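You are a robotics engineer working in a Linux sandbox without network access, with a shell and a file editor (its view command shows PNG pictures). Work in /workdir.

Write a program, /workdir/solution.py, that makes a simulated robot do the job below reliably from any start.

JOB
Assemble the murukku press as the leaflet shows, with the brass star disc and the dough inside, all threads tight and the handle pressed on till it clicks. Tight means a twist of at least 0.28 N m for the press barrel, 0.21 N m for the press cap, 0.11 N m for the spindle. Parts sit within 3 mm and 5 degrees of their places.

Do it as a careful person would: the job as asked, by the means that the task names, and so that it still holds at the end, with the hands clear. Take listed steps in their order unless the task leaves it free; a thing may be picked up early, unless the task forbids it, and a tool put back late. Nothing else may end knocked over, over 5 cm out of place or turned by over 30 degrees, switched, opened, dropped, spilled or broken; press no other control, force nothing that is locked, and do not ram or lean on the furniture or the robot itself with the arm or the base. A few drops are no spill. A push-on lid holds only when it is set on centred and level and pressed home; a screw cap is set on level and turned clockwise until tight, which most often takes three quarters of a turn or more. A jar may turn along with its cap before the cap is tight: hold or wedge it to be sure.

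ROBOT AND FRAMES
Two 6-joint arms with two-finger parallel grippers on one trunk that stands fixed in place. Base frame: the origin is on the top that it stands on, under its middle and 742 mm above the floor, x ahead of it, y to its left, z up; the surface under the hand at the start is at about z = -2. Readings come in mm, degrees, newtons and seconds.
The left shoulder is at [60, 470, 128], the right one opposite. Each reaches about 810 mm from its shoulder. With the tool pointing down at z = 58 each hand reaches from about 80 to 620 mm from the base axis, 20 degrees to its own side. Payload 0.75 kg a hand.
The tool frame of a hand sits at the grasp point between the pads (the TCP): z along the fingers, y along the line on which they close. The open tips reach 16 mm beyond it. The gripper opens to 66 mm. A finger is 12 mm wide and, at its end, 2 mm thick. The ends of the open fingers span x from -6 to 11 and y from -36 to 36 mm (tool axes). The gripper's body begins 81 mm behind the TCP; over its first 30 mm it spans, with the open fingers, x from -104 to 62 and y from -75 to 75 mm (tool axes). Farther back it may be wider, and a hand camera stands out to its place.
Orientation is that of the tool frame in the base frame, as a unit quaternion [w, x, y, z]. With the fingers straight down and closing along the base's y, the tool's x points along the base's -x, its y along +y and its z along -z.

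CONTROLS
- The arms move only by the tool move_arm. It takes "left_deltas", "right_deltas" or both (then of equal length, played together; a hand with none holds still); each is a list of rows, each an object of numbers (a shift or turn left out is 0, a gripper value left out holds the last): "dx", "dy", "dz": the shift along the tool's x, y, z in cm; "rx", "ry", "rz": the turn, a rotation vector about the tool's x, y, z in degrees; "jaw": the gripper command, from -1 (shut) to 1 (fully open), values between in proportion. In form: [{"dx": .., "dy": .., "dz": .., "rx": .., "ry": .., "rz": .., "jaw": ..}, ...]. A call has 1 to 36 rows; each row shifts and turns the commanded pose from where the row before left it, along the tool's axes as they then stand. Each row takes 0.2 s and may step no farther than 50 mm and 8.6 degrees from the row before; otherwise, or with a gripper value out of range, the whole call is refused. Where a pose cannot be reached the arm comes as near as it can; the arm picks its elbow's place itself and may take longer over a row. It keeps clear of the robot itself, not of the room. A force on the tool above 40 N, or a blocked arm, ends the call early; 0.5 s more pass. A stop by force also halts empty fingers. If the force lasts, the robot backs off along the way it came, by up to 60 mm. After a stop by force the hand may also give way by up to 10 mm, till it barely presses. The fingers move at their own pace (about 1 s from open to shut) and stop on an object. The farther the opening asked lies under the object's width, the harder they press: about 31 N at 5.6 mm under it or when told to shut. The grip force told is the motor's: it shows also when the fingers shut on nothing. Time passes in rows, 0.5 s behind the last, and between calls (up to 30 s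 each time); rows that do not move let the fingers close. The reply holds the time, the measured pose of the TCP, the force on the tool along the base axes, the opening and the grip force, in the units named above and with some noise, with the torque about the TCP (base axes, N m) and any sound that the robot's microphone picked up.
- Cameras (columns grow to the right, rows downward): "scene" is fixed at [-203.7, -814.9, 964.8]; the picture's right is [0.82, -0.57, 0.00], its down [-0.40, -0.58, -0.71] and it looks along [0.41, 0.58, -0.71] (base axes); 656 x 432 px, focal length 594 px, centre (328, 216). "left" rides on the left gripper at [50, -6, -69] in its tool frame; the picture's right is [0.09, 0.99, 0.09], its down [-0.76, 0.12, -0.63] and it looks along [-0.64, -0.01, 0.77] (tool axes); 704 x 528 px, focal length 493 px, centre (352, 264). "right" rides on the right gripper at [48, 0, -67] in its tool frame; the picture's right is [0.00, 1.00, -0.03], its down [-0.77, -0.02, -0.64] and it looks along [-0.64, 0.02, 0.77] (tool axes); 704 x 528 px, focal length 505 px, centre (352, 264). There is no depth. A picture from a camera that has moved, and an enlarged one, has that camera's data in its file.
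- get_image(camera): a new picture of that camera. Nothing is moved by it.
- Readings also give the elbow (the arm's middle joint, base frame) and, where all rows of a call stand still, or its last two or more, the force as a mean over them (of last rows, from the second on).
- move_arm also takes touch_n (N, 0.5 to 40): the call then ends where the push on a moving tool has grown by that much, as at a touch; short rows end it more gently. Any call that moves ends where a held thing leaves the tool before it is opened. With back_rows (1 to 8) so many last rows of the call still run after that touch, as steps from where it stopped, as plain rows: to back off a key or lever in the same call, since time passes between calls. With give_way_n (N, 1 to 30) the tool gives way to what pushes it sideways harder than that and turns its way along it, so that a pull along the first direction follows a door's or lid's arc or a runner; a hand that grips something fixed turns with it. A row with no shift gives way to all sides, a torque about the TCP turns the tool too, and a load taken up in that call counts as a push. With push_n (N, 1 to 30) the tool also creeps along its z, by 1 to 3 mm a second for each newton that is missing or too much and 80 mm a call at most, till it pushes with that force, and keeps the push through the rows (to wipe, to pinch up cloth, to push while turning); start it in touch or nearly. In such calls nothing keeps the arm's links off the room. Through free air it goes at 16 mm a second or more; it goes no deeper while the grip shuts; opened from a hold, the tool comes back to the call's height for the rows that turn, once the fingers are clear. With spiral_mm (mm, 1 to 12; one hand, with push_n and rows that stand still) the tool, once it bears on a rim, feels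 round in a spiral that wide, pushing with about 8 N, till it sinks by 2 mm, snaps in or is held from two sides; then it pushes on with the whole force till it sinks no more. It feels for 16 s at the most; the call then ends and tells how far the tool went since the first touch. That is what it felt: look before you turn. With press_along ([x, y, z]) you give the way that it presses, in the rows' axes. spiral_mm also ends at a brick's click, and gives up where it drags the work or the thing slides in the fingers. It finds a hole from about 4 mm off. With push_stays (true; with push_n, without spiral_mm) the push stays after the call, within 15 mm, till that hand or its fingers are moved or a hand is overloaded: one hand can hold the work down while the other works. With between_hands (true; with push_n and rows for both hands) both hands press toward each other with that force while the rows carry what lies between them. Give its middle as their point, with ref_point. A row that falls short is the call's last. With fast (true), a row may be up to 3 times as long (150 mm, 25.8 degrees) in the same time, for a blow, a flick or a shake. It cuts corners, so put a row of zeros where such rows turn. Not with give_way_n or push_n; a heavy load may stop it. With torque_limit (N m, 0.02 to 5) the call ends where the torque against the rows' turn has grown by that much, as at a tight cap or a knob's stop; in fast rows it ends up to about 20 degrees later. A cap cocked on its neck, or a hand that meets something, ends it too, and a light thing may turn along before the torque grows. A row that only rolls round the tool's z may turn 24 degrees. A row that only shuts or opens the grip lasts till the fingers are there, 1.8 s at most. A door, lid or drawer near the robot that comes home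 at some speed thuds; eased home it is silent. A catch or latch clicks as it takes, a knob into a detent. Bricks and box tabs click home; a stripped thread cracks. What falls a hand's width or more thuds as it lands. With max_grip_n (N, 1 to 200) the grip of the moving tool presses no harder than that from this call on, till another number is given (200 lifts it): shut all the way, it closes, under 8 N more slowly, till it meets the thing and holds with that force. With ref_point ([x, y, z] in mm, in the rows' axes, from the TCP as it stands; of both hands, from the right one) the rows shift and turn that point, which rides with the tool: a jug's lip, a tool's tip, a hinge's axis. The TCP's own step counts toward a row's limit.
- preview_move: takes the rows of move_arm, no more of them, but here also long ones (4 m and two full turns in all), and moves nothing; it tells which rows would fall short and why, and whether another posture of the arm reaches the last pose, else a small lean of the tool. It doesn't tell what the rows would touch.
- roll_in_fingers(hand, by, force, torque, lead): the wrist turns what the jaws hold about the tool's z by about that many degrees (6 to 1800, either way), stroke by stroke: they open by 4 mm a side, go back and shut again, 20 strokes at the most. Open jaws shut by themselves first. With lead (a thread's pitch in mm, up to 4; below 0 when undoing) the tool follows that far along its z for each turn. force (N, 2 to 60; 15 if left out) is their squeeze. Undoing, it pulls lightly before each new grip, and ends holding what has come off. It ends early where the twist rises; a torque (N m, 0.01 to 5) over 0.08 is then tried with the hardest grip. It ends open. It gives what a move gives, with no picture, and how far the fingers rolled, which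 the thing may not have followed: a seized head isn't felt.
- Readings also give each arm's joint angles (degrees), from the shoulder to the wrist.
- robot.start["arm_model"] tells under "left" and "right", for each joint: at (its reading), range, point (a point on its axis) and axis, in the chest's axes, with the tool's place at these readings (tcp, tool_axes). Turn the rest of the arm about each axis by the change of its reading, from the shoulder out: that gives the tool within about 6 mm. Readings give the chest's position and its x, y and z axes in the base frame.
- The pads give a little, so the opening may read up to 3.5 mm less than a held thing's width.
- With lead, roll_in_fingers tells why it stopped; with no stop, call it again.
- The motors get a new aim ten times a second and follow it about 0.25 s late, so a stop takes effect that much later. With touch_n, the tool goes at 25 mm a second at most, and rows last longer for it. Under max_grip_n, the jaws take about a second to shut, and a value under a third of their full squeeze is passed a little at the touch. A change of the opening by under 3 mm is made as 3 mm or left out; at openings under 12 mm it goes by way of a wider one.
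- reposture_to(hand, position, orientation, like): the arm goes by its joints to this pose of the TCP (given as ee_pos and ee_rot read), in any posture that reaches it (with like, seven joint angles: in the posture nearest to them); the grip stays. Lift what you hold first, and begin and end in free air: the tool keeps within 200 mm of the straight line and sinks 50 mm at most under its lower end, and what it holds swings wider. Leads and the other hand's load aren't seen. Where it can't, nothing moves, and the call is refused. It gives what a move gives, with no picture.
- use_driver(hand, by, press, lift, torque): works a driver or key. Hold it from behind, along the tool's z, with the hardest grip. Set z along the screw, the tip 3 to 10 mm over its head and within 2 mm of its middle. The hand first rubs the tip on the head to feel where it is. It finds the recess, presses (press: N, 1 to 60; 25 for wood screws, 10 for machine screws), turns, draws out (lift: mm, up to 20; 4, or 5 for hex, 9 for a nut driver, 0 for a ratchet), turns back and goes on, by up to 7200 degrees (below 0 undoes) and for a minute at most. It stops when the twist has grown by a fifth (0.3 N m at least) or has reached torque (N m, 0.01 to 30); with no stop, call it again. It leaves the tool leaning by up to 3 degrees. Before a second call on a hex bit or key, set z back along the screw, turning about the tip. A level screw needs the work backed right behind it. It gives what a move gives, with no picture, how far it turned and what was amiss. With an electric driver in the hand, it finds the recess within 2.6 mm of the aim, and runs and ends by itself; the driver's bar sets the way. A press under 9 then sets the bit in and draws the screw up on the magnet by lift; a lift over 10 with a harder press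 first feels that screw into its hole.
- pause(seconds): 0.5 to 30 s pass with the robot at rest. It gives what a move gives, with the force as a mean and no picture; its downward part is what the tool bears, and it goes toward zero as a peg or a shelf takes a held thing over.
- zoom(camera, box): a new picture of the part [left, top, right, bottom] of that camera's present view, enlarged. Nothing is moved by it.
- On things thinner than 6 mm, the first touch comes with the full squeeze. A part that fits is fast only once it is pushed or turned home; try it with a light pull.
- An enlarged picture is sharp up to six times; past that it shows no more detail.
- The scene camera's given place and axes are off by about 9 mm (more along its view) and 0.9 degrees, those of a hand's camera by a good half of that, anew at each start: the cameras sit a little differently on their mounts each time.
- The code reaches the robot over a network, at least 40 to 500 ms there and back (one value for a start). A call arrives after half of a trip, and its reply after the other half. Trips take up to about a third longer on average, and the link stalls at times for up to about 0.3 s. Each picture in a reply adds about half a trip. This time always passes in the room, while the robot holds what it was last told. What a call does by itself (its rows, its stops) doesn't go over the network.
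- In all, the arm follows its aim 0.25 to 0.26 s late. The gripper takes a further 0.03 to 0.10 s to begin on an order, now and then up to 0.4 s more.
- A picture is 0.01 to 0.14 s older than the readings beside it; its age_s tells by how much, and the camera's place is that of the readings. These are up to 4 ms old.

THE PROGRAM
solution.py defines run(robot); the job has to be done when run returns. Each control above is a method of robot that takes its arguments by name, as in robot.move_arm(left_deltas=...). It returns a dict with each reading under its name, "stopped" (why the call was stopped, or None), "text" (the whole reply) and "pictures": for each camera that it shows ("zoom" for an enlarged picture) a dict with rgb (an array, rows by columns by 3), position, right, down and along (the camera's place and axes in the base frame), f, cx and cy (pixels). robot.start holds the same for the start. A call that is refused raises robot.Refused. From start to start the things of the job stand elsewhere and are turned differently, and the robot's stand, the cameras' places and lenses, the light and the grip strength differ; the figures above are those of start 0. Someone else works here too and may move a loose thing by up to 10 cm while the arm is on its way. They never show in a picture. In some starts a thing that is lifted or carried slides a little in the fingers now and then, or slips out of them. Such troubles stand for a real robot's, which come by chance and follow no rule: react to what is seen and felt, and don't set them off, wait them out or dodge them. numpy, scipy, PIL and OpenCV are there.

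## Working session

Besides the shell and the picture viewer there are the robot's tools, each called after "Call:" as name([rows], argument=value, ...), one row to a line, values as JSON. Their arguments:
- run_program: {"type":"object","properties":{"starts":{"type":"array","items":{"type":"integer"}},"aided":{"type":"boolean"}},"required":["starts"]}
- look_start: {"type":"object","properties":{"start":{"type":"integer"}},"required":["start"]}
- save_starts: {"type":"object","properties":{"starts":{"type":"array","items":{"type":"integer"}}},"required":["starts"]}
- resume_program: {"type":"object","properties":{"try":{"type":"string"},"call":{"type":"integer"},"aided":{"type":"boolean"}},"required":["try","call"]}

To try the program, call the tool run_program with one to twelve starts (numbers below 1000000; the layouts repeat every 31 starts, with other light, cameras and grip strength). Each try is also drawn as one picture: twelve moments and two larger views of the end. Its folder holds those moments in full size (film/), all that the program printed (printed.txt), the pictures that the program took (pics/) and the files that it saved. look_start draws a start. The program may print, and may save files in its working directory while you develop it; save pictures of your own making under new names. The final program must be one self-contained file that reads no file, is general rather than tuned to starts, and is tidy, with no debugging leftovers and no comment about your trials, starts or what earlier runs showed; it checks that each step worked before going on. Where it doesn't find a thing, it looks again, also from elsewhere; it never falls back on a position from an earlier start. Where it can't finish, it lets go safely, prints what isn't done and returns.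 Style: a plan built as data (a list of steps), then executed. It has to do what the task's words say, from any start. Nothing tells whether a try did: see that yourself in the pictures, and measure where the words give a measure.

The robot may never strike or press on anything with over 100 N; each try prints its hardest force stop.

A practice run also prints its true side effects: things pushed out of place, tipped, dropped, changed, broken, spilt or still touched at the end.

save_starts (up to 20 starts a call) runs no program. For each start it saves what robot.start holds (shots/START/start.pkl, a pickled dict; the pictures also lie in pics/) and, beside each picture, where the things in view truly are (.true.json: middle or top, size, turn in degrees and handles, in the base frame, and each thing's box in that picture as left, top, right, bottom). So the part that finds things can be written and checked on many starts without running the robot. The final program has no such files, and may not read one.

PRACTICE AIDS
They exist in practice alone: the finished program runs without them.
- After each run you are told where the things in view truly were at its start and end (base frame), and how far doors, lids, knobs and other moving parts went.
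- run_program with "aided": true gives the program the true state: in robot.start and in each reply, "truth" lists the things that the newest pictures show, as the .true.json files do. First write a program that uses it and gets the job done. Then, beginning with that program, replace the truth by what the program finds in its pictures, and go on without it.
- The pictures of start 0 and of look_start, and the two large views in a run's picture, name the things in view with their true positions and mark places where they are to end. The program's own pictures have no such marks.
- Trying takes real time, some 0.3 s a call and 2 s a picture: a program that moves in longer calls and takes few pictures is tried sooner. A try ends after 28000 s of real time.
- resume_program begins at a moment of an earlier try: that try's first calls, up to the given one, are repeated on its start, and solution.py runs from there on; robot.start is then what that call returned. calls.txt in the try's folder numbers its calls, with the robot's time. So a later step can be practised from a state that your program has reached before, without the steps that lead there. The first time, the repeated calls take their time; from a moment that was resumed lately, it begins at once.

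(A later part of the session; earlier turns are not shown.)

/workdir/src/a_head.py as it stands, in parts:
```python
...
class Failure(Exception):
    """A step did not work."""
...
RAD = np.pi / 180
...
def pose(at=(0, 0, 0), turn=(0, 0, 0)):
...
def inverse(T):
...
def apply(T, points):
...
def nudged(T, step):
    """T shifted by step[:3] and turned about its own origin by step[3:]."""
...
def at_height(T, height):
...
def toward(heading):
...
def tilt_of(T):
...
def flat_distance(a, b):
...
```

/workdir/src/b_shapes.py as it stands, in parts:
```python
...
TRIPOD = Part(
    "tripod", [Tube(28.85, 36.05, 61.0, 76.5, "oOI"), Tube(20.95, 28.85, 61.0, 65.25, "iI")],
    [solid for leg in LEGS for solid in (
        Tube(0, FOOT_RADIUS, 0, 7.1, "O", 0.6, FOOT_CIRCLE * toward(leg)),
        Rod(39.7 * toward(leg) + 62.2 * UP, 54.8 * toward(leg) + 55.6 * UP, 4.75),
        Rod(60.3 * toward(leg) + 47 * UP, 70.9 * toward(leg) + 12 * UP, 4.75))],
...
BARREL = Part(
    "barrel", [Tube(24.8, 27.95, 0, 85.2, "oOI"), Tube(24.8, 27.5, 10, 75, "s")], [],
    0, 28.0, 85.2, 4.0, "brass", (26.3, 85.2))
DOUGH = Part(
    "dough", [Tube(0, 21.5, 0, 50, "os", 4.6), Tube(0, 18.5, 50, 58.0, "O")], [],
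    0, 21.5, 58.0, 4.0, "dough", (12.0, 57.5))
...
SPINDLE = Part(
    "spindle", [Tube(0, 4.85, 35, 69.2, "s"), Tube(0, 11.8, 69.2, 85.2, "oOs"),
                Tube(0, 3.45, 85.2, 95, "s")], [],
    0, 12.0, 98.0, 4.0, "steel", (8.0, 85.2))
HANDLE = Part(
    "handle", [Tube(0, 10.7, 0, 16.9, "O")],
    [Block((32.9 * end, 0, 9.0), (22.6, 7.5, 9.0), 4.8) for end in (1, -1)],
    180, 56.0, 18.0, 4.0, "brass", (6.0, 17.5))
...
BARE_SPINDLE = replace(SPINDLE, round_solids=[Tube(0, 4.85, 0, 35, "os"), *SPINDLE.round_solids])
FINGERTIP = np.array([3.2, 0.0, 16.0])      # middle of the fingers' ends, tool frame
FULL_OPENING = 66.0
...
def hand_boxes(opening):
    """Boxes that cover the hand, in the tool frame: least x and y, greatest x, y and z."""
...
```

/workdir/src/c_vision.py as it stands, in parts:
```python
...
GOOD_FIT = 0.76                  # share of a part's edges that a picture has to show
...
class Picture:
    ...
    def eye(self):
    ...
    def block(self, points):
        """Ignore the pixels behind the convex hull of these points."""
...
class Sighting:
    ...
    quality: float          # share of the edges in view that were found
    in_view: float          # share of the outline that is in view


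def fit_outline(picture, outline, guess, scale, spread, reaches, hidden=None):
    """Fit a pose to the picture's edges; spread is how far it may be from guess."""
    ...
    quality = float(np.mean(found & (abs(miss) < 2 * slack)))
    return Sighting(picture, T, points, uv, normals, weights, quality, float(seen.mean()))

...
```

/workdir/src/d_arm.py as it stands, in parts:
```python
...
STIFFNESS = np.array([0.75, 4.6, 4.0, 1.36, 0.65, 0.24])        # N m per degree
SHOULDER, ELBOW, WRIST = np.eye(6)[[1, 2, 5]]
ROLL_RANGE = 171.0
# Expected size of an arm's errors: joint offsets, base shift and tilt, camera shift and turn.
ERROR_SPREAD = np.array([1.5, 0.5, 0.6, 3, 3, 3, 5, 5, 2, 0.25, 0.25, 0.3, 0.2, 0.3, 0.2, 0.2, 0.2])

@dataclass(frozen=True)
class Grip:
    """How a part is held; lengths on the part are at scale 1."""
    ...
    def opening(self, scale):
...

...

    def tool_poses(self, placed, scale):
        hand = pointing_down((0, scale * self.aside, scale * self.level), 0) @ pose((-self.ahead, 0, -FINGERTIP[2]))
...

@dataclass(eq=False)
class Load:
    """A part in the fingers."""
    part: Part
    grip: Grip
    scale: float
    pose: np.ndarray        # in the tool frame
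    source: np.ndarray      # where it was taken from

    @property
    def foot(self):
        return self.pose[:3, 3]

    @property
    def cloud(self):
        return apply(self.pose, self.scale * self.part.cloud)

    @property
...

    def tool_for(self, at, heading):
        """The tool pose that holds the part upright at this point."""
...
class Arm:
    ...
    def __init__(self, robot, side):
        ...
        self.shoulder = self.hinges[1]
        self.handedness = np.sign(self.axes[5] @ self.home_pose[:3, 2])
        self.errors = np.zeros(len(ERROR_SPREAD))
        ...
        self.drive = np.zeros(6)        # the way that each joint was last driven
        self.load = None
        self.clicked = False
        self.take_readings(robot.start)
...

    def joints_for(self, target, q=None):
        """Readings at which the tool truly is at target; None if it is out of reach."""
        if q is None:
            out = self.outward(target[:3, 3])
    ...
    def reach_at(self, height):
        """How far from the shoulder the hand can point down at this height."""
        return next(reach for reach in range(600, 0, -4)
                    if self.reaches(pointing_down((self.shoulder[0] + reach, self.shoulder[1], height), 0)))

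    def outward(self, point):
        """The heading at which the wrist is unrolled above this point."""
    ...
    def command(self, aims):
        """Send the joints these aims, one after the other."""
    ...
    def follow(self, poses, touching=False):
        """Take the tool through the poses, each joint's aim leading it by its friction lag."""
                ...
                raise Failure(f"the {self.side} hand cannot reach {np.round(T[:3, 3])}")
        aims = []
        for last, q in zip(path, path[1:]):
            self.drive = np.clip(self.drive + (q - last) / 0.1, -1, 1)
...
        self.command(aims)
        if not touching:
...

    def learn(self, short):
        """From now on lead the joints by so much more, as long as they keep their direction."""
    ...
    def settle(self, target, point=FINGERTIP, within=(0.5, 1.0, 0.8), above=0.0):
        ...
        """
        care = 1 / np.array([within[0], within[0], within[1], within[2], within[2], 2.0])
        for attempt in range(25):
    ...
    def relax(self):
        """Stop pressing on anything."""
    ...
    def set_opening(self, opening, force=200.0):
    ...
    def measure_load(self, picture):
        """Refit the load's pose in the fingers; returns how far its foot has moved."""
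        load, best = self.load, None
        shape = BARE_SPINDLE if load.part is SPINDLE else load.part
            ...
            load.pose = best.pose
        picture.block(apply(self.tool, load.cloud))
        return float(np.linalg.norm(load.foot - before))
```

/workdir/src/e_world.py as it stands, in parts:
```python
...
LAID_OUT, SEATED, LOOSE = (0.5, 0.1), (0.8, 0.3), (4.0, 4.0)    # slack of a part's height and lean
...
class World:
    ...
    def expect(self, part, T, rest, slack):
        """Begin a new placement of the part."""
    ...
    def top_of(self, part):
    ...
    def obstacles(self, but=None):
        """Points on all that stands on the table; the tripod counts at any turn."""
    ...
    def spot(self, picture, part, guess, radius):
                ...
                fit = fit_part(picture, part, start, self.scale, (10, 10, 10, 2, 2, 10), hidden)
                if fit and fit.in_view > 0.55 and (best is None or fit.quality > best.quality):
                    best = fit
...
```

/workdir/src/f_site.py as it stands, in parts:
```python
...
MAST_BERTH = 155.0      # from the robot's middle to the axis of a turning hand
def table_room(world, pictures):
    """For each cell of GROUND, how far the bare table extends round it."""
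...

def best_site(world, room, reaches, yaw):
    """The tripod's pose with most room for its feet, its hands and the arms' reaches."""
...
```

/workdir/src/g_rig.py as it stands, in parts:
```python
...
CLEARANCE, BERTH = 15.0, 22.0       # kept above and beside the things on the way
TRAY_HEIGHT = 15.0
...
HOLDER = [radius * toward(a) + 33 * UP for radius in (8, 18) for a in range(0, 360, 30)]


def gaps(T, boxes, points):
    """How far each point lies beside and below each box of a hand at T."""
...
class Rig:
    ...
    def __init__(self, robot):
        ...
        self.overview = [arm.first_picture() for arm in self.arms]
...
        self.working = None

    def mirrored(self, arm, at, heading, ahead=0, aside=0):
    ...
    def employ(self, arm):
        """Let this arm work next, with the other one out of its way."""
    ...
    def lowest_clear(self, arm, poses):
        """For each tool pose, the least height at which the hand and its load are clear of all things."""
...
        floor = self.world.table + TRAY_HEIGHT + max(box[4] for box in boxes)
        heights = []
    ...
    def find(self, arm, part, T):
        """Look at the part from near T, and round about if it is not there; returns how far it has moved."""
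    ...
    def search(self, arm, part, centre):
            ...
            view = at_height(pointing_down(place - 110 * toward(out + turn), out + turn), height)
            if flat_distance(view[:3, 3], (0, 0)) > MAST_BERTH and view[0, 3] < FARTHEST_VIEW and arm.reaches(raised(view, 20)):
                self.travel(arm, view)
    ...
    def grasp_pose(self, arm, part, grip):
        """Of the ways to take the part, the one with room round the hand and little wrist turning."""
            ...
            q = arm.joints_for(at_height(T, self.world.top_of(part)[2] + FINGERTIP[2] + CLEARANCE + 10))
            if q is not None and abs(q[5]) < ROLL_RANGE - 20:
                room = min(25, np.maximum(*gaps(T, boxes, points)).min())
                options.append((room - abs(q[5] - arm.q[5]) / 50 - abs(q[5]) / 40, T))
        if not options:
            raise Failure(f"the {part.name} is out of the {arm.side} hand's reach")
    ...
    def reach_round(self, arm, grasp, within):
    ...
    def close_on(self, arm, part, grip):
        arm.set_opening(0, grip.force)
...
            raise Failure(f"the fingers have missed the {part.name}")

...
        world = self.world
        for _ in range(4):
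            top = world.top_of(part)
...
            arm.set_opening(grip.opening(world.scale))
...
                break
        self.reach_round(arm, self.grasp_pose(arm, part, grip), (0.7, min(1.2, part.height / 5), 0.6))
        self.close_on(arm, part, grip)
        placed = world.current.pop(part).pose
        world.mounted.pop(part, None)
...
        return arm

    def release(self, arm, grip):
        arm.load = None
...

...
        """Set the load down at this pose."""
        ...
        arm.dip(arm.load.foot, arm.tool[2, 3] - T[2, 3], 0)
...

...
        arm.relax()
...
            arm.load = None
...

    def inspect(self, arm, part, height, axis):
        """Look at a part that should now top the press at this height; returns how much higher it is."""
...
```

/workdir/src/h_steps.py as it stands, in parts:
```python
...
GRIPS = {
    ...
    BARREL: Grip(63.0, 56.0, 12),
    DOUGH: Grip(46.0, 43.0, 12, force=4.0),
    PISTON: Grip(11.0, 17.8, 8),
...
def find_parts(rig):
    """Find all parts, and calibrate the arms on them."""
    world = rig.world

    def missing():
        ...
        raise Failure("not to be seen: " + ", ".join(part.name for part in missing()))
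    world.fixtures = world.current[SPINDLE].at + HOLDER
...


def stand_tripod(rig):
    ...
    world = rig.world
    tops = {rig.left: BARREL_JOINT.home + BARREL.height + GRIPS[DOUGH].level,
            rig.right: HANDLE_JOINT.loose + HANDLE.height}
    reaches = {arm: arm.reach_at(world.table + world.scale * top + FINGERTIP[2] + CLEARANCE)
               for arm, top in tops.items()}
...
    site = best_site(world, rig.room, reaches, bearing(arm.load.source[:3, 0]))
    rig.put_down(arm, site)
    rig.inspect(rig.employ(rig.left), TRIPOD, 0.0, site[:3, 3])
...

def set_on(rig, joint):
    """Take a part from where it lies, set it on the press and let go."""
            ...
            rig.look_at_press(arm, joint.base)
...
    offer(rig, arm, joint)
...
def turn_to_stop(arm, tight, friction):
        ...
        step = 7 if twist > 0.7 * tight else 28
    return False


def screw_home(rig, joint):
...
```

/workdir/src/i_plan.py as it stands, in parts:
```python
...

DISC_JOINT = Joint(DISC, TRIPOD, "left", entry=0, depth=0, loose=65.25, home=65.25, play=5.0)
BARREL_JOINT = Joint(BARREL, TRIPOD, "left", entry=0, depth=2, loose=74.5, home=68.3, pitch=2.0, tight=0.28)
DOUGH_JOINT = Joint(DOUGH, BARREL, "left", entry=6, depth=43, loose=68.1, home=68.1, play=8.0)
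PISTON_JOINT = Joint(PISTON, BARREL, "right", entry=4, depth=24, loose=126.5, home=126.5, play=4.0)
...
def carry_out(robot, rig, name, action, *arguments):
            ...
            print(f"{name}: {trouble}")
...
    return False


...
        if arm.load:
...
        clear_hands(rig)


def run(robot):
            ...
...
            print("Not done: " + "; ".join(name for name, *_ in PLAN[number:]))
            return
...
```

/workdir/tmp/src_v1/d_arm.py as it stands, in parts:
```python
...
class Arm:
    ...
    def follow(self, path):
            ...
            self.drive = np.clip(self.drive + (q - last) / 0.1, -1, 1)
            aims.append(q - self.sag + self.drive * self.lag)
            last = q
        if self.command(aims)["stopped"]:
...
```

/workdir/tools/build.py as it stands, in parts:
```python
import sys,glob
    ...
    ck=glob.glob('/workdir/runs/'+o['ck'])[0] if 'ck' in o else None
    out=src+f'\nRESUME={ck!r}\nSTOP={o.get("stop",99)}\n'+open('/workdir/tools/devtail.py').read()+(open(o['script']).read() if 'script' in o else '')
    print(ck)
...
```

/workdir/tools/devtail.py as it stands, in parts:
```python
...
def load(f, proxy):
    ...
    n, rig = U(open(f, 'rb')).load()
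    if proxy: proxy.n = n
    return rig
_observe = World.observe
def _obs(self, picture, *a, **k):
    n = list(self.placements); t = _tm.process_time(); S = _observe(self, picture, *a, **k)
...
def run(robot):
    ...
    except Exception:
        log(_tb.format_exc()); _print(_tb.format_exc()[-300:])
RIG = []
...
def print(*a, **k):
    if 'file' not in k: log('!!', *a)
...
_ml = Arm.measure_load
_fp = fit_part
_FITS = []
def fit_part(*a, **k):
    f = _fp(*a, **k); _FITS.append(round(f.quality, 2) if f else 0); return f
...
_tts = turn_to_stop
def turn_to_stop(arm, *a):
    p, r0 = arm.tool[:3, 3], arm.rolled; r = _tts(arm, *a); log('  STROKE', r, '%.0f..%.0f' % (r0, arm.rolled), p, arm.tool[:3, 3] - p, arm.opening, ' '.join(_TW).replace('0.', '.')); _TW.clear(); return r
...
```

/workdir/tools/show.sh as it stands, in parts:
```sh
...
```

```bash
cd /workdir && python - <<'E'
exec(open('/workdir/tools/ed.py').read())
f='src/d_arm.py'
sub(f,'''            aims.append(q - self.sag + self.drive * self.lag)
''','''            # A stretched arm reads its friction as a large force, so its elbow has to go slowly.
            rows = int(abs(q[2] - last[2]) / np.interp(q[2], (50, 80), (3, 10))) + 1
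            aims += list(np.linspace(last, q, rows + 1)[1:] - self.sag + self.drive * self.lag)
''')
sub(f,'''    def tool_for(self, at, heading):''','''    @property
    def boxes(self):
        """Boxes that cover the part, like those of the hand."""
        points = self.cloud
        cells = np.unique(np.floor(points[:, :2] / 30), axis=0, return_inverse=True)[1].ravel()
        return [(*points[cells == cell].min(0)[:2], *points[cells == cell].max(0)) for cell in set(cells)]

    def tool_for(self, at, heading):''')
sub(f,'''    part: Part
    scale: float
''','''    part: Part
    grip: Grip
    scale: float
''')
g=open('src/g_rig.py').read()
grip=g[g.index('@dataclass(frozen=True)\nclass Grip'):g.index('def gaps(')]
sub('src/g_rig.py',grip,'')
grip=grip.replace('''    def tool_poses(''','''    def fits(self, opening, scale):
        return 0.85 * scale * self.width - 3 < opening < 1.15 * scale * self.width + 1

    def tool_poses(''')
sub(f,'@dataclass(eq=False)\nclass Load',grip+'@dataclass(eq=False)\nclass Load')
f='src/g_rig.py'
sub(f,'''        boxes, points = hand_boxes(arm.opening), self.world.obstacles()
        if arm.load:
            boxes.append((*arm.load.cloud.min(0)[:2], *arm.load.cloud.max(0)))
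''','''        boxes, points = hand_boxes(arm.opening) + (arm.load.boxes if arm.load else []), self.world.obstacles()
''')
sub(f,'''        width = self.world.scale * grip.width
        if not 0.85 * width - 3 < arm.opening < 1.15 * width + 1:
''','''        if not grip.fits(arm.opening, self.world.scale):
''')
between(f,'    def pick(self','    def release','''    def pick(self, part, grip, arms):
        """Take the part with the nearest of these arms, which is returned."""
        world = self.world
        for _ in range(4):
            top = world.top_of(part)
            arm = self.employ(min(arms, key=lambda arm: flat_distance(arm.shoulder, top)))
            arm.set_opening(grip.opening(world.scale))
            above = at_height(self.grasp_pose(arm, part, grip), top[2] + FINGERTIP[2] + CLEARANCE + 10)
            if self.find(arm, part, above) < 6:
                break
        self.reach_round(arm, self.grasp_pose(arm, part, grip), (0.7, min(1.2, part.height / 5), 0.6))
        self.close_on(arm, part, grip)
        placed = world.current.pop(part).pose
        world.mounted.pop(part, None)
        arm.load = Load(part, grip, world.scale, inverse(arm.tool) @ placed, placed)
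        return arm

''')
sub(f,"if flat_distance(view[:3, 3], (0, 0)) > MAST_BERTH and arm","if flat_distance(view[:3, 3], (0, 0)) > MAST_BERTH and view[0, 3] < FARTHEST_VIEW and arm")
sub(f,"TRAY_HEIGHT = 15.0\n","TRAY_HEIGHT = 15.0\nFARTHEST_VIEW = 380.0               # the leaflet stands behind the trays\n")
sub(f,'''    def put_down(self, arm, placed, grip):''','''    def put_down(self, arm, placed):''')
sub(f,'''        self.release(arm, grip)

    def inspect''','''        self.release(arm, arm.load.grip)

    def recover(self):
        """After a failure: stop pressing, and note a load that has slipped out."""
        arm, world = self.working, self.world
        arm.relax()
        load = arm.load
        if load and not load.grip.fits(arm.opening, world.scale):
            arm.load = None
            world.expect(load.part, pose((*apply(arm.tool, load.foot)[:2], world.table)), 0.0, LOOSE)

    def inspect''')
f='src/h_steps.py'
sub(f,'''    arm = rig.employ(min(rig.arms, key=lambda arm: flat_distance(arm.shoulder, world.current[TRIPOD].at)))
    rig.pick(arm, TRIPOD, grip)
''','''    arm = rig.working if rig.working.load else rig.pick(TRIPOD, GRIPS[TRIPOD], rig.arms)
''')
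sub(f,"    world, grip = rig.world, GRIPS[TRIPOD]\n","    world = rig.world\n")
sub(f,"    room = table_room(world, rig.overview)\n","")
sub(f,"best_site(world, room,","best_site(world, rig.room,")
sub(f,"+ HOLDER\n","+ HOLDER\n    rig.room = table_room(world, rig.overview)\n")
sub('src/g_rig.py',"        self.working = None\n","        self.room = None\n        self.working = None\n")
sub(f,"put_down(arm, site, grip)","put_down(arm, site)")
sub(f,"rig.pick(arm, part, GRIPS[part])","rig.pick(part, GRIPS[part], [arm])")
f='src/i_plan.py'
sub(f,"home=65.25)","home=65.25, play=5.0)")
sub(f,'''            raise
    return False
''','''        with suppress(Failure, robot.Refused):
            rig.recover()
    return False


def give_up(robot, rig):
    """Put back what is held, and take the hands clear."""
    arm = rig.working
    with suppress(Failure, robot.Refused):
        if arm.load:
            rig.put_down(arm, arm.load.source)
    with suppress(Failure, robot.Refused):
        arm.set_opening(FULL_OPENING)
        clear_hands(rig)
''')
sub(f,'''            print("Not done''','''            give_up(robot, rig)
            print("Not done''')
sub('tools/devtail.py',"    _print(*a, **k)\n","    _print(*(str(x)[:130] if 'file' not in k else x for x in a), **k)\n")
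sub('tools/devtail.py',"print(_tb.format_exc()[-300:])","_print(_tb.format_exc()[-300:])")
E
python tools/build.py dev
```

```text
None
```

Call:
run_program(starts=[2,0,20,4], aided=true)

```text
start 2: the program ran to its end; ended at 330 s after 138 calls; force stops 0; side effects: press tripod hangs over the edge; picture: runs/030_start2/film.png
truly, at the start (base frame, mm): press tripod middle [351.0, -43.0, 29.0], turned -161.0 degrees; star disc middle [242.0, 211.0, 5.0], turned 101.0 degrees; dough roll middle [367.0, 288.0, 24.0], turned 29.0 degrees; piston middle [285.0, -291.0, 7.0], turned 103.0 degrees; press barrel middle [366.0, 183.0, 37.0], turned -47.0 degrees; press cap middle [419.0, -227.0, 9.0], turned 124.0 degrees; spindle middle [458.0, -344.0, 44.0], turned -40.0 degrees; wooden handle middle [320.0, -383.0, 4.0], turned -164.0 degrees; disc tray middle [315.0, 259.0, -2.0], turned -93.0 degrees; noodle disc middle [243.0, 313.0, 5.0], turned -93.0 degrees; murukku press leaflet middle [604.0, 23.0, 124.0], turned -84.0 degrees; spindle tray middle [373.0, -309.0, 8.0], turned -76.0 degrees
truly, at the end (base frame, mm): press tripod middle [241.0, -267.0, 26.0], turned -144.0 degrees; star disc middle [242.0, 211.0, 5.0], turned 101.0 degrees; piston middle [310.0, -304.0, 7.0], turned 89.0 degrees; press cap middle [425.0, -234.0, 9.0], turned 123.0 degrees; spindle middle [464.0, -352.0, 44.0], turned -40.0 degrees; wooden handle middle [325.0, -390.0, 4.0], turned -163.0 degrees; disc tray middle [315.0, 259.0, -2.0], turned -93.0 degrees; spindle tray middle [380.0, -317.0, 8.0], turned -76.0 degrees; napkin middle [359.0, -570.0, 14.0], its own corners [[359.0, -552.0, -8.0], [357.0, -671.0, 0.0], [395.0, -684.0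, -8.0], [426.0, -448.0, -8.0]], 30% lying open
stand the tripod within reach: the tripod is not to be seen
stand the tripod within reach: the tripod is not to be seen
stand the tripod within reach: the tripod is not to be seen
stand the tripod within reach: the tripod is not to be seen
Not done: stand the tripod within reach

start 0: the program ran to its end; ended at 301 s after 126 calls; force stops 0; side effects: press tripod hangs over the edge; picture: runs/030_start0/film.png
truly, at the start (base frame, mm): press tripod middle [327.0, -34.0, 33.0], turned -82.0 degrees; star disc middle [309.0, 179.0, 12.0], turned -117.0 degrees; dough roll middle [423.0, 260.0, 29.0], turned 95.0 degrees; piston middle [220.0, -301.0, 13.0], turned 76.0 degrees; press barrel middle [435.0, 182.0, 41.0], turned 63.0 degrees; press cap middle [393.0, -322.0, 14.0], turned 6.0 degrees; spindle middle [354.0, -408.0, 47.0], turned 29.0 degrees; wooden handle middle [257.0, -385.0, 10.0], turned 164.0 degrees; disc tray middle [380.0, 222.0, 4.0], turned -97.0 degrees; noodle disc middle [316.0, 280.0, 12.0], turned -97.0 degrees; spindle tray middle [303.0, -367.0, 13.0], turned -97.0 degrees; murukku press leaflet middle [626.0, -109.0, 130.0], turned -94.0 degrees
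truly, at the end (base frame, mm): press tripod middle [254.0, -201.0, 27.0], turned -175.0 degrees; star disc middle [309.0, 179.0, 12.0], turned -117.0 degrees; dough roll middle [423.0, 260.0, 29.0], turned 95.0 degrees; piston middle [220.0, -301.0, 13.0], turned 76.0 degrees; press barrel middle [435.0, 182.0, 41.0], turned 63.0 degrees; press cap middle [393.0, -322.0, 14.0], turned 6.0 degrees; spindle middle [354.0, -408.0, 47.0], turned 29.0 degrees; wooden handle middle [257.0, -385.0, 10.0], turned 164.0 degrees; noodle disc middle [316.0, 280.0, 12.0], turned -97.0 degrees; spindle tray middle [303.0, -367.0, 13.0], turned -97.0 degrees; disc tray middle [380.0, 222.0, 4.0], turned -97.0 degrees; napkin middle [293.0, -615.0, 21.0], its own corners [[296.0, -596.0, -2.0], [274.0, -713.0, 6.0], [309.0, -733.0, -2.0], [380.0, -505.0, -2.0]], 30% lying open
stand the tripod within reach: the tripod is not to be seen
stand the tripod within reach: the tripod is not to be seen
stand the tripod within reach: the tripod is not to be seen
stand the tripod within reach: the tripod is not to be seen
Not done: stand the tripod within reach

start 20: the program ran to its end; ended at 368 s after 204 calls; force stops 0; side effects: none; picture: runs/030_start20/film.png
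truly, at the start (base frame, mm): press tripod middle [369.0, -39.0, 40.0], turned -173.0 degrees; star disc middle [201.0, 182.0, 12.0], turned 109.0 degrees; dough roll middle [348.0, 267.0, 33.0], turned 6.0 degrees; piston middle [210.0, -281.0, 15.0], turned -173.0 degrees; press barrel middle [345.0, 200.0, 48.0], turned -9.0 degrees; press cap middle [371.0, -246.0, 17.0], turned -65.0 degrees; spindle middle [389.0, -355.0, 55.0], turned 156.0 degrees; wooden handle middle [253.0, -386.0, 12.0], turned 179.0 degrees; disc tray middle [268.0, 235.0, 4.0], turned -84.0 degrees; murukku press leaflet middle [560.0, -100.0, 131.0], turned -87.0 degrees; spindle tray middle [300.0, -310.0, 16.0], turned -81.0 degrees; noodle disc middle [189.0, 274.0, 12.0], turned -84.0 degrees
truly, at the end (base frame, mm): press tripod middle [166.0, -37.0, 40.0], turned 155.0 degrees; star disc middle [175.0, -19.0, 71.0], turned 87.0 degrees; dough roll middle [148.0, 257.0, 25.0], turned 6.0 degrees; piston middle [210.0, -281.0, 15.0], turned -173.0 degrees; press barrel middle [174.0, -20.0, 118.0], turned 14.0 degrees; press cap middle [371.0, -246.0, 17.0], turned -65.0 degrees; spindle middle [389.0, -355.0, 55.0], turned 156.0 degrees; wooden handle middle [253.0, -386.0, 12.0], turned 179.0 degrees; spindle tray middle [300.0, -310.0, 16.0], turned -81.0 degrees; disc tray middle [268.0, 236.0, 4.0], turned -84.0 degrees; napkin middle [279.0, -629.0, 21.0], its own corners [[280.0, -610.0, -1.0], [269.0, -729.0, 6.0], [306.0, -745.0, -1.0], [354.0, -512.0, -1.0]], 30% lying open; noodle disc middle [196.0, 276.0, 12.0], turned -82.0 degrees; murukku press leaflet middle [560.0, -100.0, 131.0], turned -87.0 degrees
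put the dough into the barrel: the left hand cannot reach [184. -20. 250.]
put the dough into the barrel: the left hand cannot reach [174. -23. 239.]
put the dough into the barrel: the left hand cannot reach [242.   3. 256.]
put the dough into the barrel: the left hand cannot reach [242.   4. 255.]
Not done: put the dough into the barrel

start 4: the program ran to its end; ended at 158 s after 64 calls; force stops 4, the hardest at 40 N; side effects: none; picture: runs/030_start4/film.png
truly, at the start (base frame, mm): press tripod middle [414.0, 16.0, 39.0], turned 159.0 degrees; star disc middle [295.0, 317.0, 10.0], turned -117.0 degrees; dough roll middle [438.0, 355.0, 32.0], turned -128.0 degrees; piston middle [220.0, -182.0, 15.0], turned -51.0 degrees; press barrel middle [425.0, 256.0, 47.0], turned -96.0 degrees; press cap middle [406.0, -185.0, 16.0], turned -42.0 degrees; spindle middle [368.0, -309.0, 54.0], turned -69.0 degrees; wooden handle middle [255.0, -295.0, 11.0], turned 153.0 degrees; spindle tray middle [321.0, -241.0, 16.0], turned -96.0 degrees; disc tray middle [379.0, 348.0, 3.0], turned -107.0 degrees; noodle disc middle [328.0, 418.0, 10.0], turned -107.0 degrees; murukku press leaflet middle [633.0, 139.0, 130.0], turned -94.0 degrees
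truly, at the end (base frame, mm): press tripod middle [415.0, 18.0, 39.0], turned 158.0 degrees; star disc middle [295.0, 317.0, 10.0], turned -117.0 degrees; dough roll middle [438.0, 355.0, 32.0], turned -128.0 degrees; piston middle [220.0, -182.0, 15.0], turned -51.0 degrees; press barrel middle [425.0, 256.0, 47.0], turned -96.0 degrees; press cap middle [406.0, -185.0, 16.0], turned -42.0 degrees; spindle middle [368.0, -309.0, 54.0], turned -69.0 degrees; wooden handle middle [255.0, -295.0, 11.0], turned 153.0 degrees; noodle disc middle [328.0, 418.0, 10.0], turned -107.0 degrees; spindle tray middle [321.0, -241.0, 16.0], turned -96.0 degrees; disc tray middle [379.0, 348.0, 3.0], turned -107.0 degrees; napkin middle [294.0, -513.0, 20.0], its own corners [[296.0, -494.0, -2.0], [276.0, -612.0, 6.0], [311.0, -630.0, -2.0], [378.0, -402.0, -2.0]], 30% lying open
stand the tripod within reach: stopped in row 6 (left hand): the force on the tool passed its limit at 40 N (the readings are from
stand the tripod within reach: stopped in row 6 (left hand): the force on the tool passed its limit at 40 N (the readings are from
stand the tripod within reach: stopped in row 5 (left hand): the force on the tool passed its limit at 40 N (the readings are from
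stand the tripod within reach: stopped in row 5 (left hand): the force on the tool passed its limit at 40 N (the readings are from
Not done: stand the tripod within reach
```

```bash
cd /workdir && W=150 tools/show.sh 030_start2 1 c | sed -n '9,24p'; echo; W=170 tools/show.sh 030_start20 2 | grep -v checkpoint; echo; W=150 tools/show.sh 030_start4 1 c | sed -n '12,24p'
```

```text
 #36 t99 mv 2} p[324.8, -51.6, 75.0] F[7.9, 12.8, .9] M[-.16, .14, .0] o23.8 g0.0 
 #37 t100 mv 2} p[324.4, -52.6, 73.4] F[0.4, -.8, -3.0] M[0.31, -.11, .0] o23.8 g0.0 
 settled 3 calls, miss [-.12 -.17 -.74 -.26 .27 .11]
 #38 t102 mv 2, 'max_grip_n': 200.0} p[324.7, -52.4, 72.9] F[5.9, 10.4, 1.9] M[0.23, -.25, .09] o6.7 g30.7 
 #39 t105 mv 15} p[152.5, -21.9, 87.5] F[5.6, 21.5, -7.6] M[-.25, .34, .04] o6.7 g29.7 
 #40 t107 mv 4} p[153.9, -18.2, 79.2] F[2.8, 11.2, -3.1] M[-.28, .36, -.02] o6.7 g30.1 
 #41 t109 mv 6} p[153.2, -18.6, 73.1] F[-.9, 2.1, 4.6] M[-.31, .05, -.04] o6.7 g29.8 
 DIP 6.1 [-.98 -1.14 -6.2 ]
 #42 t111 mv 2, 'max_grip_n': 200.0} p[153.3, -18.6, 73.1] F[1.2, 3.8, 1.6] M[-.29, .14, -.01] o23.5 g0.0 
 #43 t112 mv 2} p[154.1, -19.3, 73.3] F[-.1, 2.6, -1.9] M[-.22, .14, -.1] o23.5 g0.0 
 #44 t119 mv 31} p[232.7, -348.2, 214.5] F[8.2, 8.0, 4.1] M[0.1, -.24, -.01] o23.5 g0.2 
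 #45 t125 mv 27} p[176.3, -4.9, 109.5] F[-4.5, 21.8, -4.7] M[-.41, -.04, .08] o66.1 g0.1 
 seen | cost 85.9 s .984 table -6.7 new [] .5s
 #47 t129 mv 13} p[149.9, 86.2, 161.3] F[4.7, -15.8, 2.6] M[0.18, .03, -.05] o66.1 g0.0 
 seen | cost 85.9 s .984 table -6.7 new [] 1.0s
 #49 t134 mv 14} p[266.3, 42.5, 166.0] F[-10.4, 19.1, -7.3] M[-.39, -.15, .09] o66.1 g0.1 

===== 2 lay the star disc into the ring
 seen star disc:0.99/1.0 | cost 169.3 s 1.071 table -1.0 new [] .2s
 settled 0 calls, miss [0.54 -.92 -.01 -.3 -.03 -.04]
 settled 10 calls, miss [-.46 .26 .02 .08 -.11 -.03]
 LOAD star disc foot [2.11 -.08 16.33] lean [0.02 .01] moved [0.68 -.46 -.03] q .9 .9 1 vs truth (([1.69, -1.81, .96]), 1)
 seen tripod:0.87/0.7 | cost 171.0 s 1.072 table -1.0 new [] .5s
 settled 2 calls, miss [0.32 .17 2.94 .07 .18 -.25]
 LOAD star disc foot [2.27 -.11 16.1 ] lean [-.12 .01] moved [0.16 -.03 -.23] q .67 .96 2 vs truth (([0.74, -2.32, 1.06]), 0)
 DIP 3.2 [0.95 .3 -2.33]
 seen star disc:0.95/0.9 piston:0.86/1.0 | cost 176.7 s 1.072 table -1.0 new [] .6s
 INSPECT star disc proud 1.34 tilt .8 [174.97 -20.68 70.29] moved [0.49 .95] vs truth (([0.98, -1.67, 1.29]), 0)
===== 3 set the barrel into the ring
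 seen tripod:0.83/0.6 star disc:0.94/0.9 piston:0.84/1.0 cap:0.92/0.6 | cost 187.6 s 1.071 table -.9 new [] 1.4s
 seen barrel:0.94/1.0 cap:0.85/0.6 | cost 193.5 s 1.071 table -.8 new [] .5s
 settled 1 calls, miss [-.34 .44 -2.26 -.09 -.15 .11]
 settled 5 calls, miss [0.66 -.19 .53 -.24 -.13 .25]
 LOAD barrel foot [3.23 -.17 83.67] lean [-.17 .11] moved [-.07 .29 -.44] q .99 .99 1 vs truth (([1.51, -3.12, 1.58]), 1)
 seen star disc:1.00/0.7 piston:0.88/0.9 cap:0.88/0.9 handle:0.91/1.0 | cost 206.9 s 1.071 table -.7 new [] 1.2s
 LOAD barrel foot [3.15 -.16 83.68] lean [-.1 .09] moved [-.08 .01 . ] q .94 .94 1 vs truth (([2.3 , -1.64, 1.6 ]), 1)
 seen piston:0.84/1.0 | cost 216.8 s 1.071 table -.8 new [] .6s
 LOAD barrel foot [3.23 -.04 83.63] lean [-.17 .02] moved [0.08 .12 -.04] q .99 .99 1 vs truth (([2.01, -3.86, 1. ]), 0)
 seen | cost 216.8 s 1.071 table -.8 new [] .3s
 LOAD barrel foot [3.21 -. 83.67] lean [-.14 -.01] moved [-.02 .04 .03] q .99 .99 1 vs truth (([2.38, -3.3 , 1.52]), 0)
 seen piston:0.86/1.0 cap:0.87/1.0 | cost 227.1 s 1.071 table -.8 new [] .5s
 LOAD barrel foot [3.22 .09 83.65] lean [-.16 -.05] moved [0. .09 -.02] q .98 .98 1 vs truth (([1.24, -1.77, 1.33]), 0)
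 seen | cost 227.1 s 1.071 table -.8 new [] .8s
 LOAD barrel foot [3.21 .02 83.64] lean [-.15 -.03] moved [-.01 -.07 -.01] q .99 .99 1 vs truth (([1.97, -5.1 , 1.61]), 1)
 seen tripod:0.80/0.6 piston:0.89/1.0 | cost 229.4 s 1.071 table -.8 new ['tripod'] 1.8s
 settled 3 calls, miss [0.09 -.53 2.93 .22 -.1 .02]
 LOAD barrel foot [3.26 -.06 83.7 ] lean [-.2 .04] moved [0.05 -.08 .06] q .98 .98 1 vs truth (([1.02, -2.42, 1.38]), 0)
 DIP 4.9 [-.54 1.65 -4.48]
 seen barrel:0.99/1.0 piston:0.89/1.0 cap:0.92/1.0 handle:0.98/1.0 | cost 240.2 s 1.071 table -.7 new [] .7s
 INSPECT barrel proud .68 tilt .1 [174.72 -21.48 79.74] moved [-.31 .26] vs truth (([1.65, -2.43, .74]), 0)
===== 4 screw the barrel tight
 settled 0 calls, miss [0.54 .95 .02 -.39 -.15 -.08]
 settled 1 calls, miss [0.66 .07 1. .02 -.13 .21]
 STROKE False -160..147 [174.62 -21.48 160.66] [-.18 .18 -2.43] 58.8 m-.00 .07 .10 .05 .04 .04 .08 .08 .10 .05 .07 .07
 settled 4 calls, miss [-.32 .01 .13 .48 .09 .03]
 STROKE False -153..155 [174.53 -21.48 161.85] [-.11 .13 -2.21] 59.7 .08 .06 .05 .08 .04 .07 .08 .08 .05 .05 .08
 settled 0 calls, miss [-.35 .13 -.2 .64 .05 -.57]
 STROKE False -160..147 [174.52 -21.5 159.64] [0.06 -.14 -2.97] 59.7 .06 .05 .08 .07 .07 .06 .10 .05 .08 .11 .04
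 settled 0 calls, miss [-.82 .04 -.74 .83 .01 -.87]
 STROKE True -153..-9 [174.3 -22.09 157.24] [0.6 1.29 -4.53] 59.1 .03 .08 .09 .08 .35 .88 m.83
 seen barrel:0.93/0.9 piston:0.86/1.0 cap:0.93/1.0 handle:0.94/1.0 | cost 252.3 s 1.071 table -.7 new [] .8s
 INSPECT barrel proud 1.24 tilt .2 [174.71 -21.24 73.72] moved [0.16 .24] vs truth (([0.87, -1.32, 1.72]), 0)
===== 5 put the dough into the barrel
 seen dough:0.95/1.0 | cost 252.7 s 1.071 table -.7 new [] .3s
 settled 0 calls, miss [0.94 -.65 -.02 -.35 -.08 .22]
 settled 1 calls, miss [0.26 -.42 .33 -.07 .27 -.19]
 LOAD dough foot [-2.37 .58 68.15] lean [4. 1.24] moved [-5.35 .31 3.07] q .41 .64 27 vs truth (([3.68, -5.11, -.41]), 1)
 seen barrel:0.98/0.7 cap:0.90/1.0 spindle:0.88/0.9 handle:0.94/0.8 | cost 260.4 s 1.071 table -.6 new [] .7s
!! put the dough into the barrel: the left hand cannot reach [184. -20. 250.]
 LOAD dough foot [-12.41 .13 72.75] lean [10.72 .8 ] moved [-10.04 -.45 4.6 ] q .65 .71 27 vs truth (([4.16, -11.37, -4.13]), 4)
 seen barrel:0.93/0.7 cap:0.91/1.0 handle:0.90/0.8 | cost 267.7 s 1.071 table -.6 new [] .8s
!! put the dough into the barrel: the left hand cannot reach [174. -23. 239.]
!! put the dough into the barrel: the left hand cannot reach [242. 3. 256.]
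!! put the dough into the barrel: the left hand cannot reach [242. 4. 255.]
!! Not done: put the dough into the barrel
GIVE UP

 settled 5 calls, miss [0.08 -.29 -2.83 .36 .56 -.08]
 #40 t115 mv 6} p[434.1, 61.6, 87.6] F[22.1, -23.5, 3.3] M[0.31, .36, .04] o24.8 g0.0 
 #41 t116 mv 2} p[434.0, 59.7, 87.6] F[8.4, -7.5, -2.9] M[0.15, .25, .05] o24.8 g0.0 
 #42 t118 mv 2} p[433.4, 60.7, 87.4] F[11.4, -12.5, -2.7] M[-.32, -.29, .01] o24.8 g0.0 
 #43 t119 mv 2} p[433.0, 61.3, 87.2] F[-5.9, 5.4, -8.5] M[-.31, -.18, .06] o24.8 g0.1 
 #44 t120 mv 2} p[434.3, 61.8, 87.4] F[7.5, -7.8, -3.5] M[0.37, .23, -.05] o24.8 g0.2 
 #45 t122 mv 2} p[434.1, 61.6, 87.4] F[0.6, -.5, -5.5] M[0.25, .18, -.05] o24.8 g0.1 
 #46 t123 mv 2} p[434.5, 59.6, 90.2] F[-5.5, 7.5, -8.6] M[-.3, -.14, .04] o24.8 g0.1 
 #47 t124 mv 2} p[434.3, 59.6, 90.1] F[11.4, -12.4, -.1] M[-.2, -.31, .04] o24.8 g0.0 
 #48 t125 mv 2} p[433.7, 60.4, 88.3] F[17.4, -20.3, 3.4] M[0.23, .1, .05] o24.8 g0.1 
 settled 8 calls, miss [-.51 -.38 .01 .02 -.07 -.1 ]
 #49 t127 mv 2, 'max_grip_n': 200.0} p[433.2, 61.0, 87.2] F[4.8, -6.4, -.5] M[-.26, -.36, .19] o8.2 g33.2 
 #50 t129 mv 17} p[419.6, 60.7, 92.0] F[-21.4, 23.7, -13.5] M[-.14, -.38, .06] o7.8 g32.7 STOP:stopped in row 6 (left hand): the force on the tool pas
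```

```bash
cd /workdir && python - <<'E'
exec(open('/workdir/tools/ed.py').read())
f='src/d_arm.py'
sub(f,'''SHOULDER, ELBOW, WRIST = np.eye(6)[[1, 2, 5]]
ROLL_RANGE = 171.0
''','''SHOULDER, ELBOW, PITCH, ROLL = np.eye(6)[[1, 2, 4, 5]]
ROLL_RANGE = 171.0
SPAN = 596.0            # from shoulder to wrist, with the elbow still a little bent
STRETCHED = 62.0        # with the elbow straighter than this, the joints' friction reads as a large force
''')
sub(f,'* WRIST','* ROLL')
sub(f,'''        self.handedness =''','''        self.wrist = apply(inverse(self.home_pose), self.hinges[4])
        self.handedness =''')
between(f,'    def joints_for','        if q is None:','''    def eased(self, target, point=FINGERTIP):
        """The target, leaned about a point of the tool as far as the arm needs to reach it."""
        axis = toward(self.outward(target[:3, 3]) - 90)
        for lean in np.arange(0, 30, 0.5):
            T = nudged(target @ pose(point), np.r_[0, 0, 0, lean * axis]) @ pose(-point)
            if np.linalg.norm(apply(T, self.wrist) - self.shoulder) < SPAN:
                break
        return T

    def joints_for(self, target, q=None):
        """Readings at which the tool truly is at the eased target; None if it is out of reach."""
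        target = self.eased(target)
''')
between(f,'''        return next(reach for''','    def outward','''        return np.sqrt(SPAN ** 2 - (height - self.wrist[2] - self.shoulder[2]) ** 2)

''')
between(f,'''        aims = []
        for last, q''','    def learn','''        try:
            self.command([aim for last, q in zip(path, path[1:]) for aim in self.aims_between(last, q)])
        except Stopped as stop:
            if self.in_turns or self.q[2] > STRETCHED or "force" not in str(stop):
                raise
            self.in_turns = True
            self.relax()
            self.follow(poses[np.linalg.norm(path[1:] - self.q, axis=1).argmin():], touching)
            return
        if not touching:
            self.learn(0.8 * np.clip(path[-1] - self.q, -3, 3))

    def aims_between(self, last, q):
        """Aims that drive the joints from last to q. A stretched arm goes slowly, and once its
        friction has been taken for a force, it moves shoulder and elbow in turns."""
        self.drive = np.clip(self.drive + (q - last) / 0.1, -1, 1)
        lead, bend = self.drive * self.lag, abs(q[2] - last[2])
        if not self.in_turns or q[2] > STRETCHED or lead[1] * lead[2] > 0:
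            return np.linspace(last, q, int(bend / np.interp(q[2], (50, 80), (3, 10))) + 2)[1:] - self.sag + lead
        lifting, lowering = (SHOULDER, ELBOW) if q[1] < last[1] else (ELBOW, SHOULDER)
        goals, step = np.linspace(last, q, int(bend / 1.5) + 2, retstep=True)
        lift = lead * (1 - lowering) - step @ lowering * (lowering - PITCH)
        lower = lead * (1 - lifting)
        self.drive = self.drive * (1 - lifting)
        return [goal - self.sag + turn for goal in goals[1:] for turn in (lift, lift, lower, lower)]

''')
sub(f,"        self.load = None\n","        self.in_turns = False\n        self.load = None\n")
sub(f,'''        care = 1 /''','''        target = self.eased(target, point)
        care = 1 /''')
between(f,'''        load, best = self.load, None''','''        picture.block(apply(self.tool''','''        load, spread = self.load, (2, 0.6, 2, 2, 2, 5)
        shape = BARE_SPINDLE if load.part is SPINDLE else load.part
        camera, picture.camera = picture.camera, self.camera_mount
        best = fit_outline(picture, shape.outline, load.pose, load.scale, spread, (8, 5, 3.5, 3.5))
        for swing, ahead, down in product((0, 7, -7), (0, 5, -5), (0, 5, 10)):
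            if best and best.quality > GOOD_FIT + 0.08:
                break
            slide = pose(FINGERTIP + (ahead, 0, down), (0, swing, 0)) @ pose(-FINGERTIP)
            fit = fit_part(picture, shape, slide @ load.pose, load.scale, spread)
            if fit and (best is None or fit.quality > best.quality + 0.03):
                best = fit
        picture.camera = camera
        before = load.foot
        if best and best.quality > GOOD_FIT - 0.04:
            load.pose = best.pose
''')
f='src/g_rig.py'
sub(f,'''        arm.load = None
        arm.set_opening(grip''','''        if arm.load:
            placed = arm.tool @ arm.load.pose
            self.world.expect(arm.load.part, placed, placed[2, 3] - self.world.table, LOOSE)
            arm.load = None
        arm.set_opening(grip''')
sub(f,'''            if q is not None and abs(q[5]) < ROLL_RANGE - 20:
                room = min(25, np.maximum(*gaps(T, boxes, points)).min())
                options.append((room - abs''','''            if q is not None and abs(q[5]) < ROLL_RANGE - 20:
                room = min(25, np.maximum(*gaps(arm.eased(T), boxes, points)).min())
                askew = np.linalg.norm(arm.eased(T)[:3, 1] - T[:3, 1]) / RAD
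                options.append((room - 2 * askew - abs''')
sub('src/e_world.py',"if fit and fit.in_view > 0.55 and (best","if fit and fit.in_view > 0.55 and (best")
sub('src/c_vision.py',"float(seen.mean()))","seen.sum() / min(len(seen), 200))")
sub('src/c_vision.py',"# share of the outline that is in view","# share of the outline that is in view; a long one counts as whole sooner")
f='src/h_steps.py'
sub(f,"DOUGH: Grip(46.0","DOUGH: Grip(42.0")
sub('src/i_plan.py',"depth=43","depth=39")
between(f,"    tops = {","    arm = rig.working if",'''    tops = {rig.left: BARREL_JOINT.home + BARREL.height + GRIPS[DOUGH].level,
            rig.right: SPINDLE_JOINT.home + SPINDLE.height + GRIPS[HANDLE].level}
    reaches = {arm: arm.reach_at(world.table + world.scale * top + FINGERTIP[2] + 5) for arm, top in tops.items()}
''')
between(f,"def set_on(","def turn_to_stop",'''def sits_right(rig, arm, joint):
    proud = rig.inspect(arm, joint.part, joint.loose, rig.world.top_of(joint.base))
    level = tilt_of(rig.world.current[joint.part].pose) < 5
    return level and joint.home - joint.loose - joint.play < proud < joint.play


def set_on(rig, joint):
    """Take a part from where it lies, set it on the press and let go."""
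    world, part = rig.world, joint.part
    arm = rig.employ(getattr(rig, joint.side))
    if part in world.mounted and sits_right(rig, arm, joint):
        return
    if not arm.load:
        if all(sighting.picture.arm is not arm for sighting in world.current[joint.base].sightings):
            rig.look_at_press(arm, joint.base)
        rig.pick(part, GRIPS[part], [arm])
    offer(rig, arm, joint)
    rig.release(arm, GRIPS[part])
    if not sits_right(rig, arm, joint):
        raise Failure(f"the {part.name} does not sit right")


''')
sub('tools/devtail.py',"_fp = fit_part","_fp = fit_outline")
sub('tools/devtail.py',"def fit_part(","def fit_outline(")
sub('tools/devtail.py',"    if proxy: proxy.n = n\n","    if proxy: proxy.n = n\n    for a in rig.arms:\n        a.wrist = apply(inverse(a.home_pose), a.hinges[4]); a.in_turns = getattr(a, 'in_turns', False)\n")
E
python tools/build.py dev; ls runs/030_start20/ov* | tail -4;  ls runs/030_start20/pics/*png | tail -4; python tools/montage.py tmp/m.png 2 1 $(ls runs/030_start20/pics/*png | tail -3 | head -2)
```

```text
None
runs/030_start20/ov_0187_obs.jpg
runs/030_start20/ov_0190_obs.jpg
runs/030_start20/ov_0197_obs.jpg
runs/030_start20/ov_0200_obs.jpg
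runs/030_start20/pics/219_left.png
runs/030_start20/pics/223_left.png
runs/030_start20/pics/230_left.png
runs/030_start20/pics/234_left.png
```

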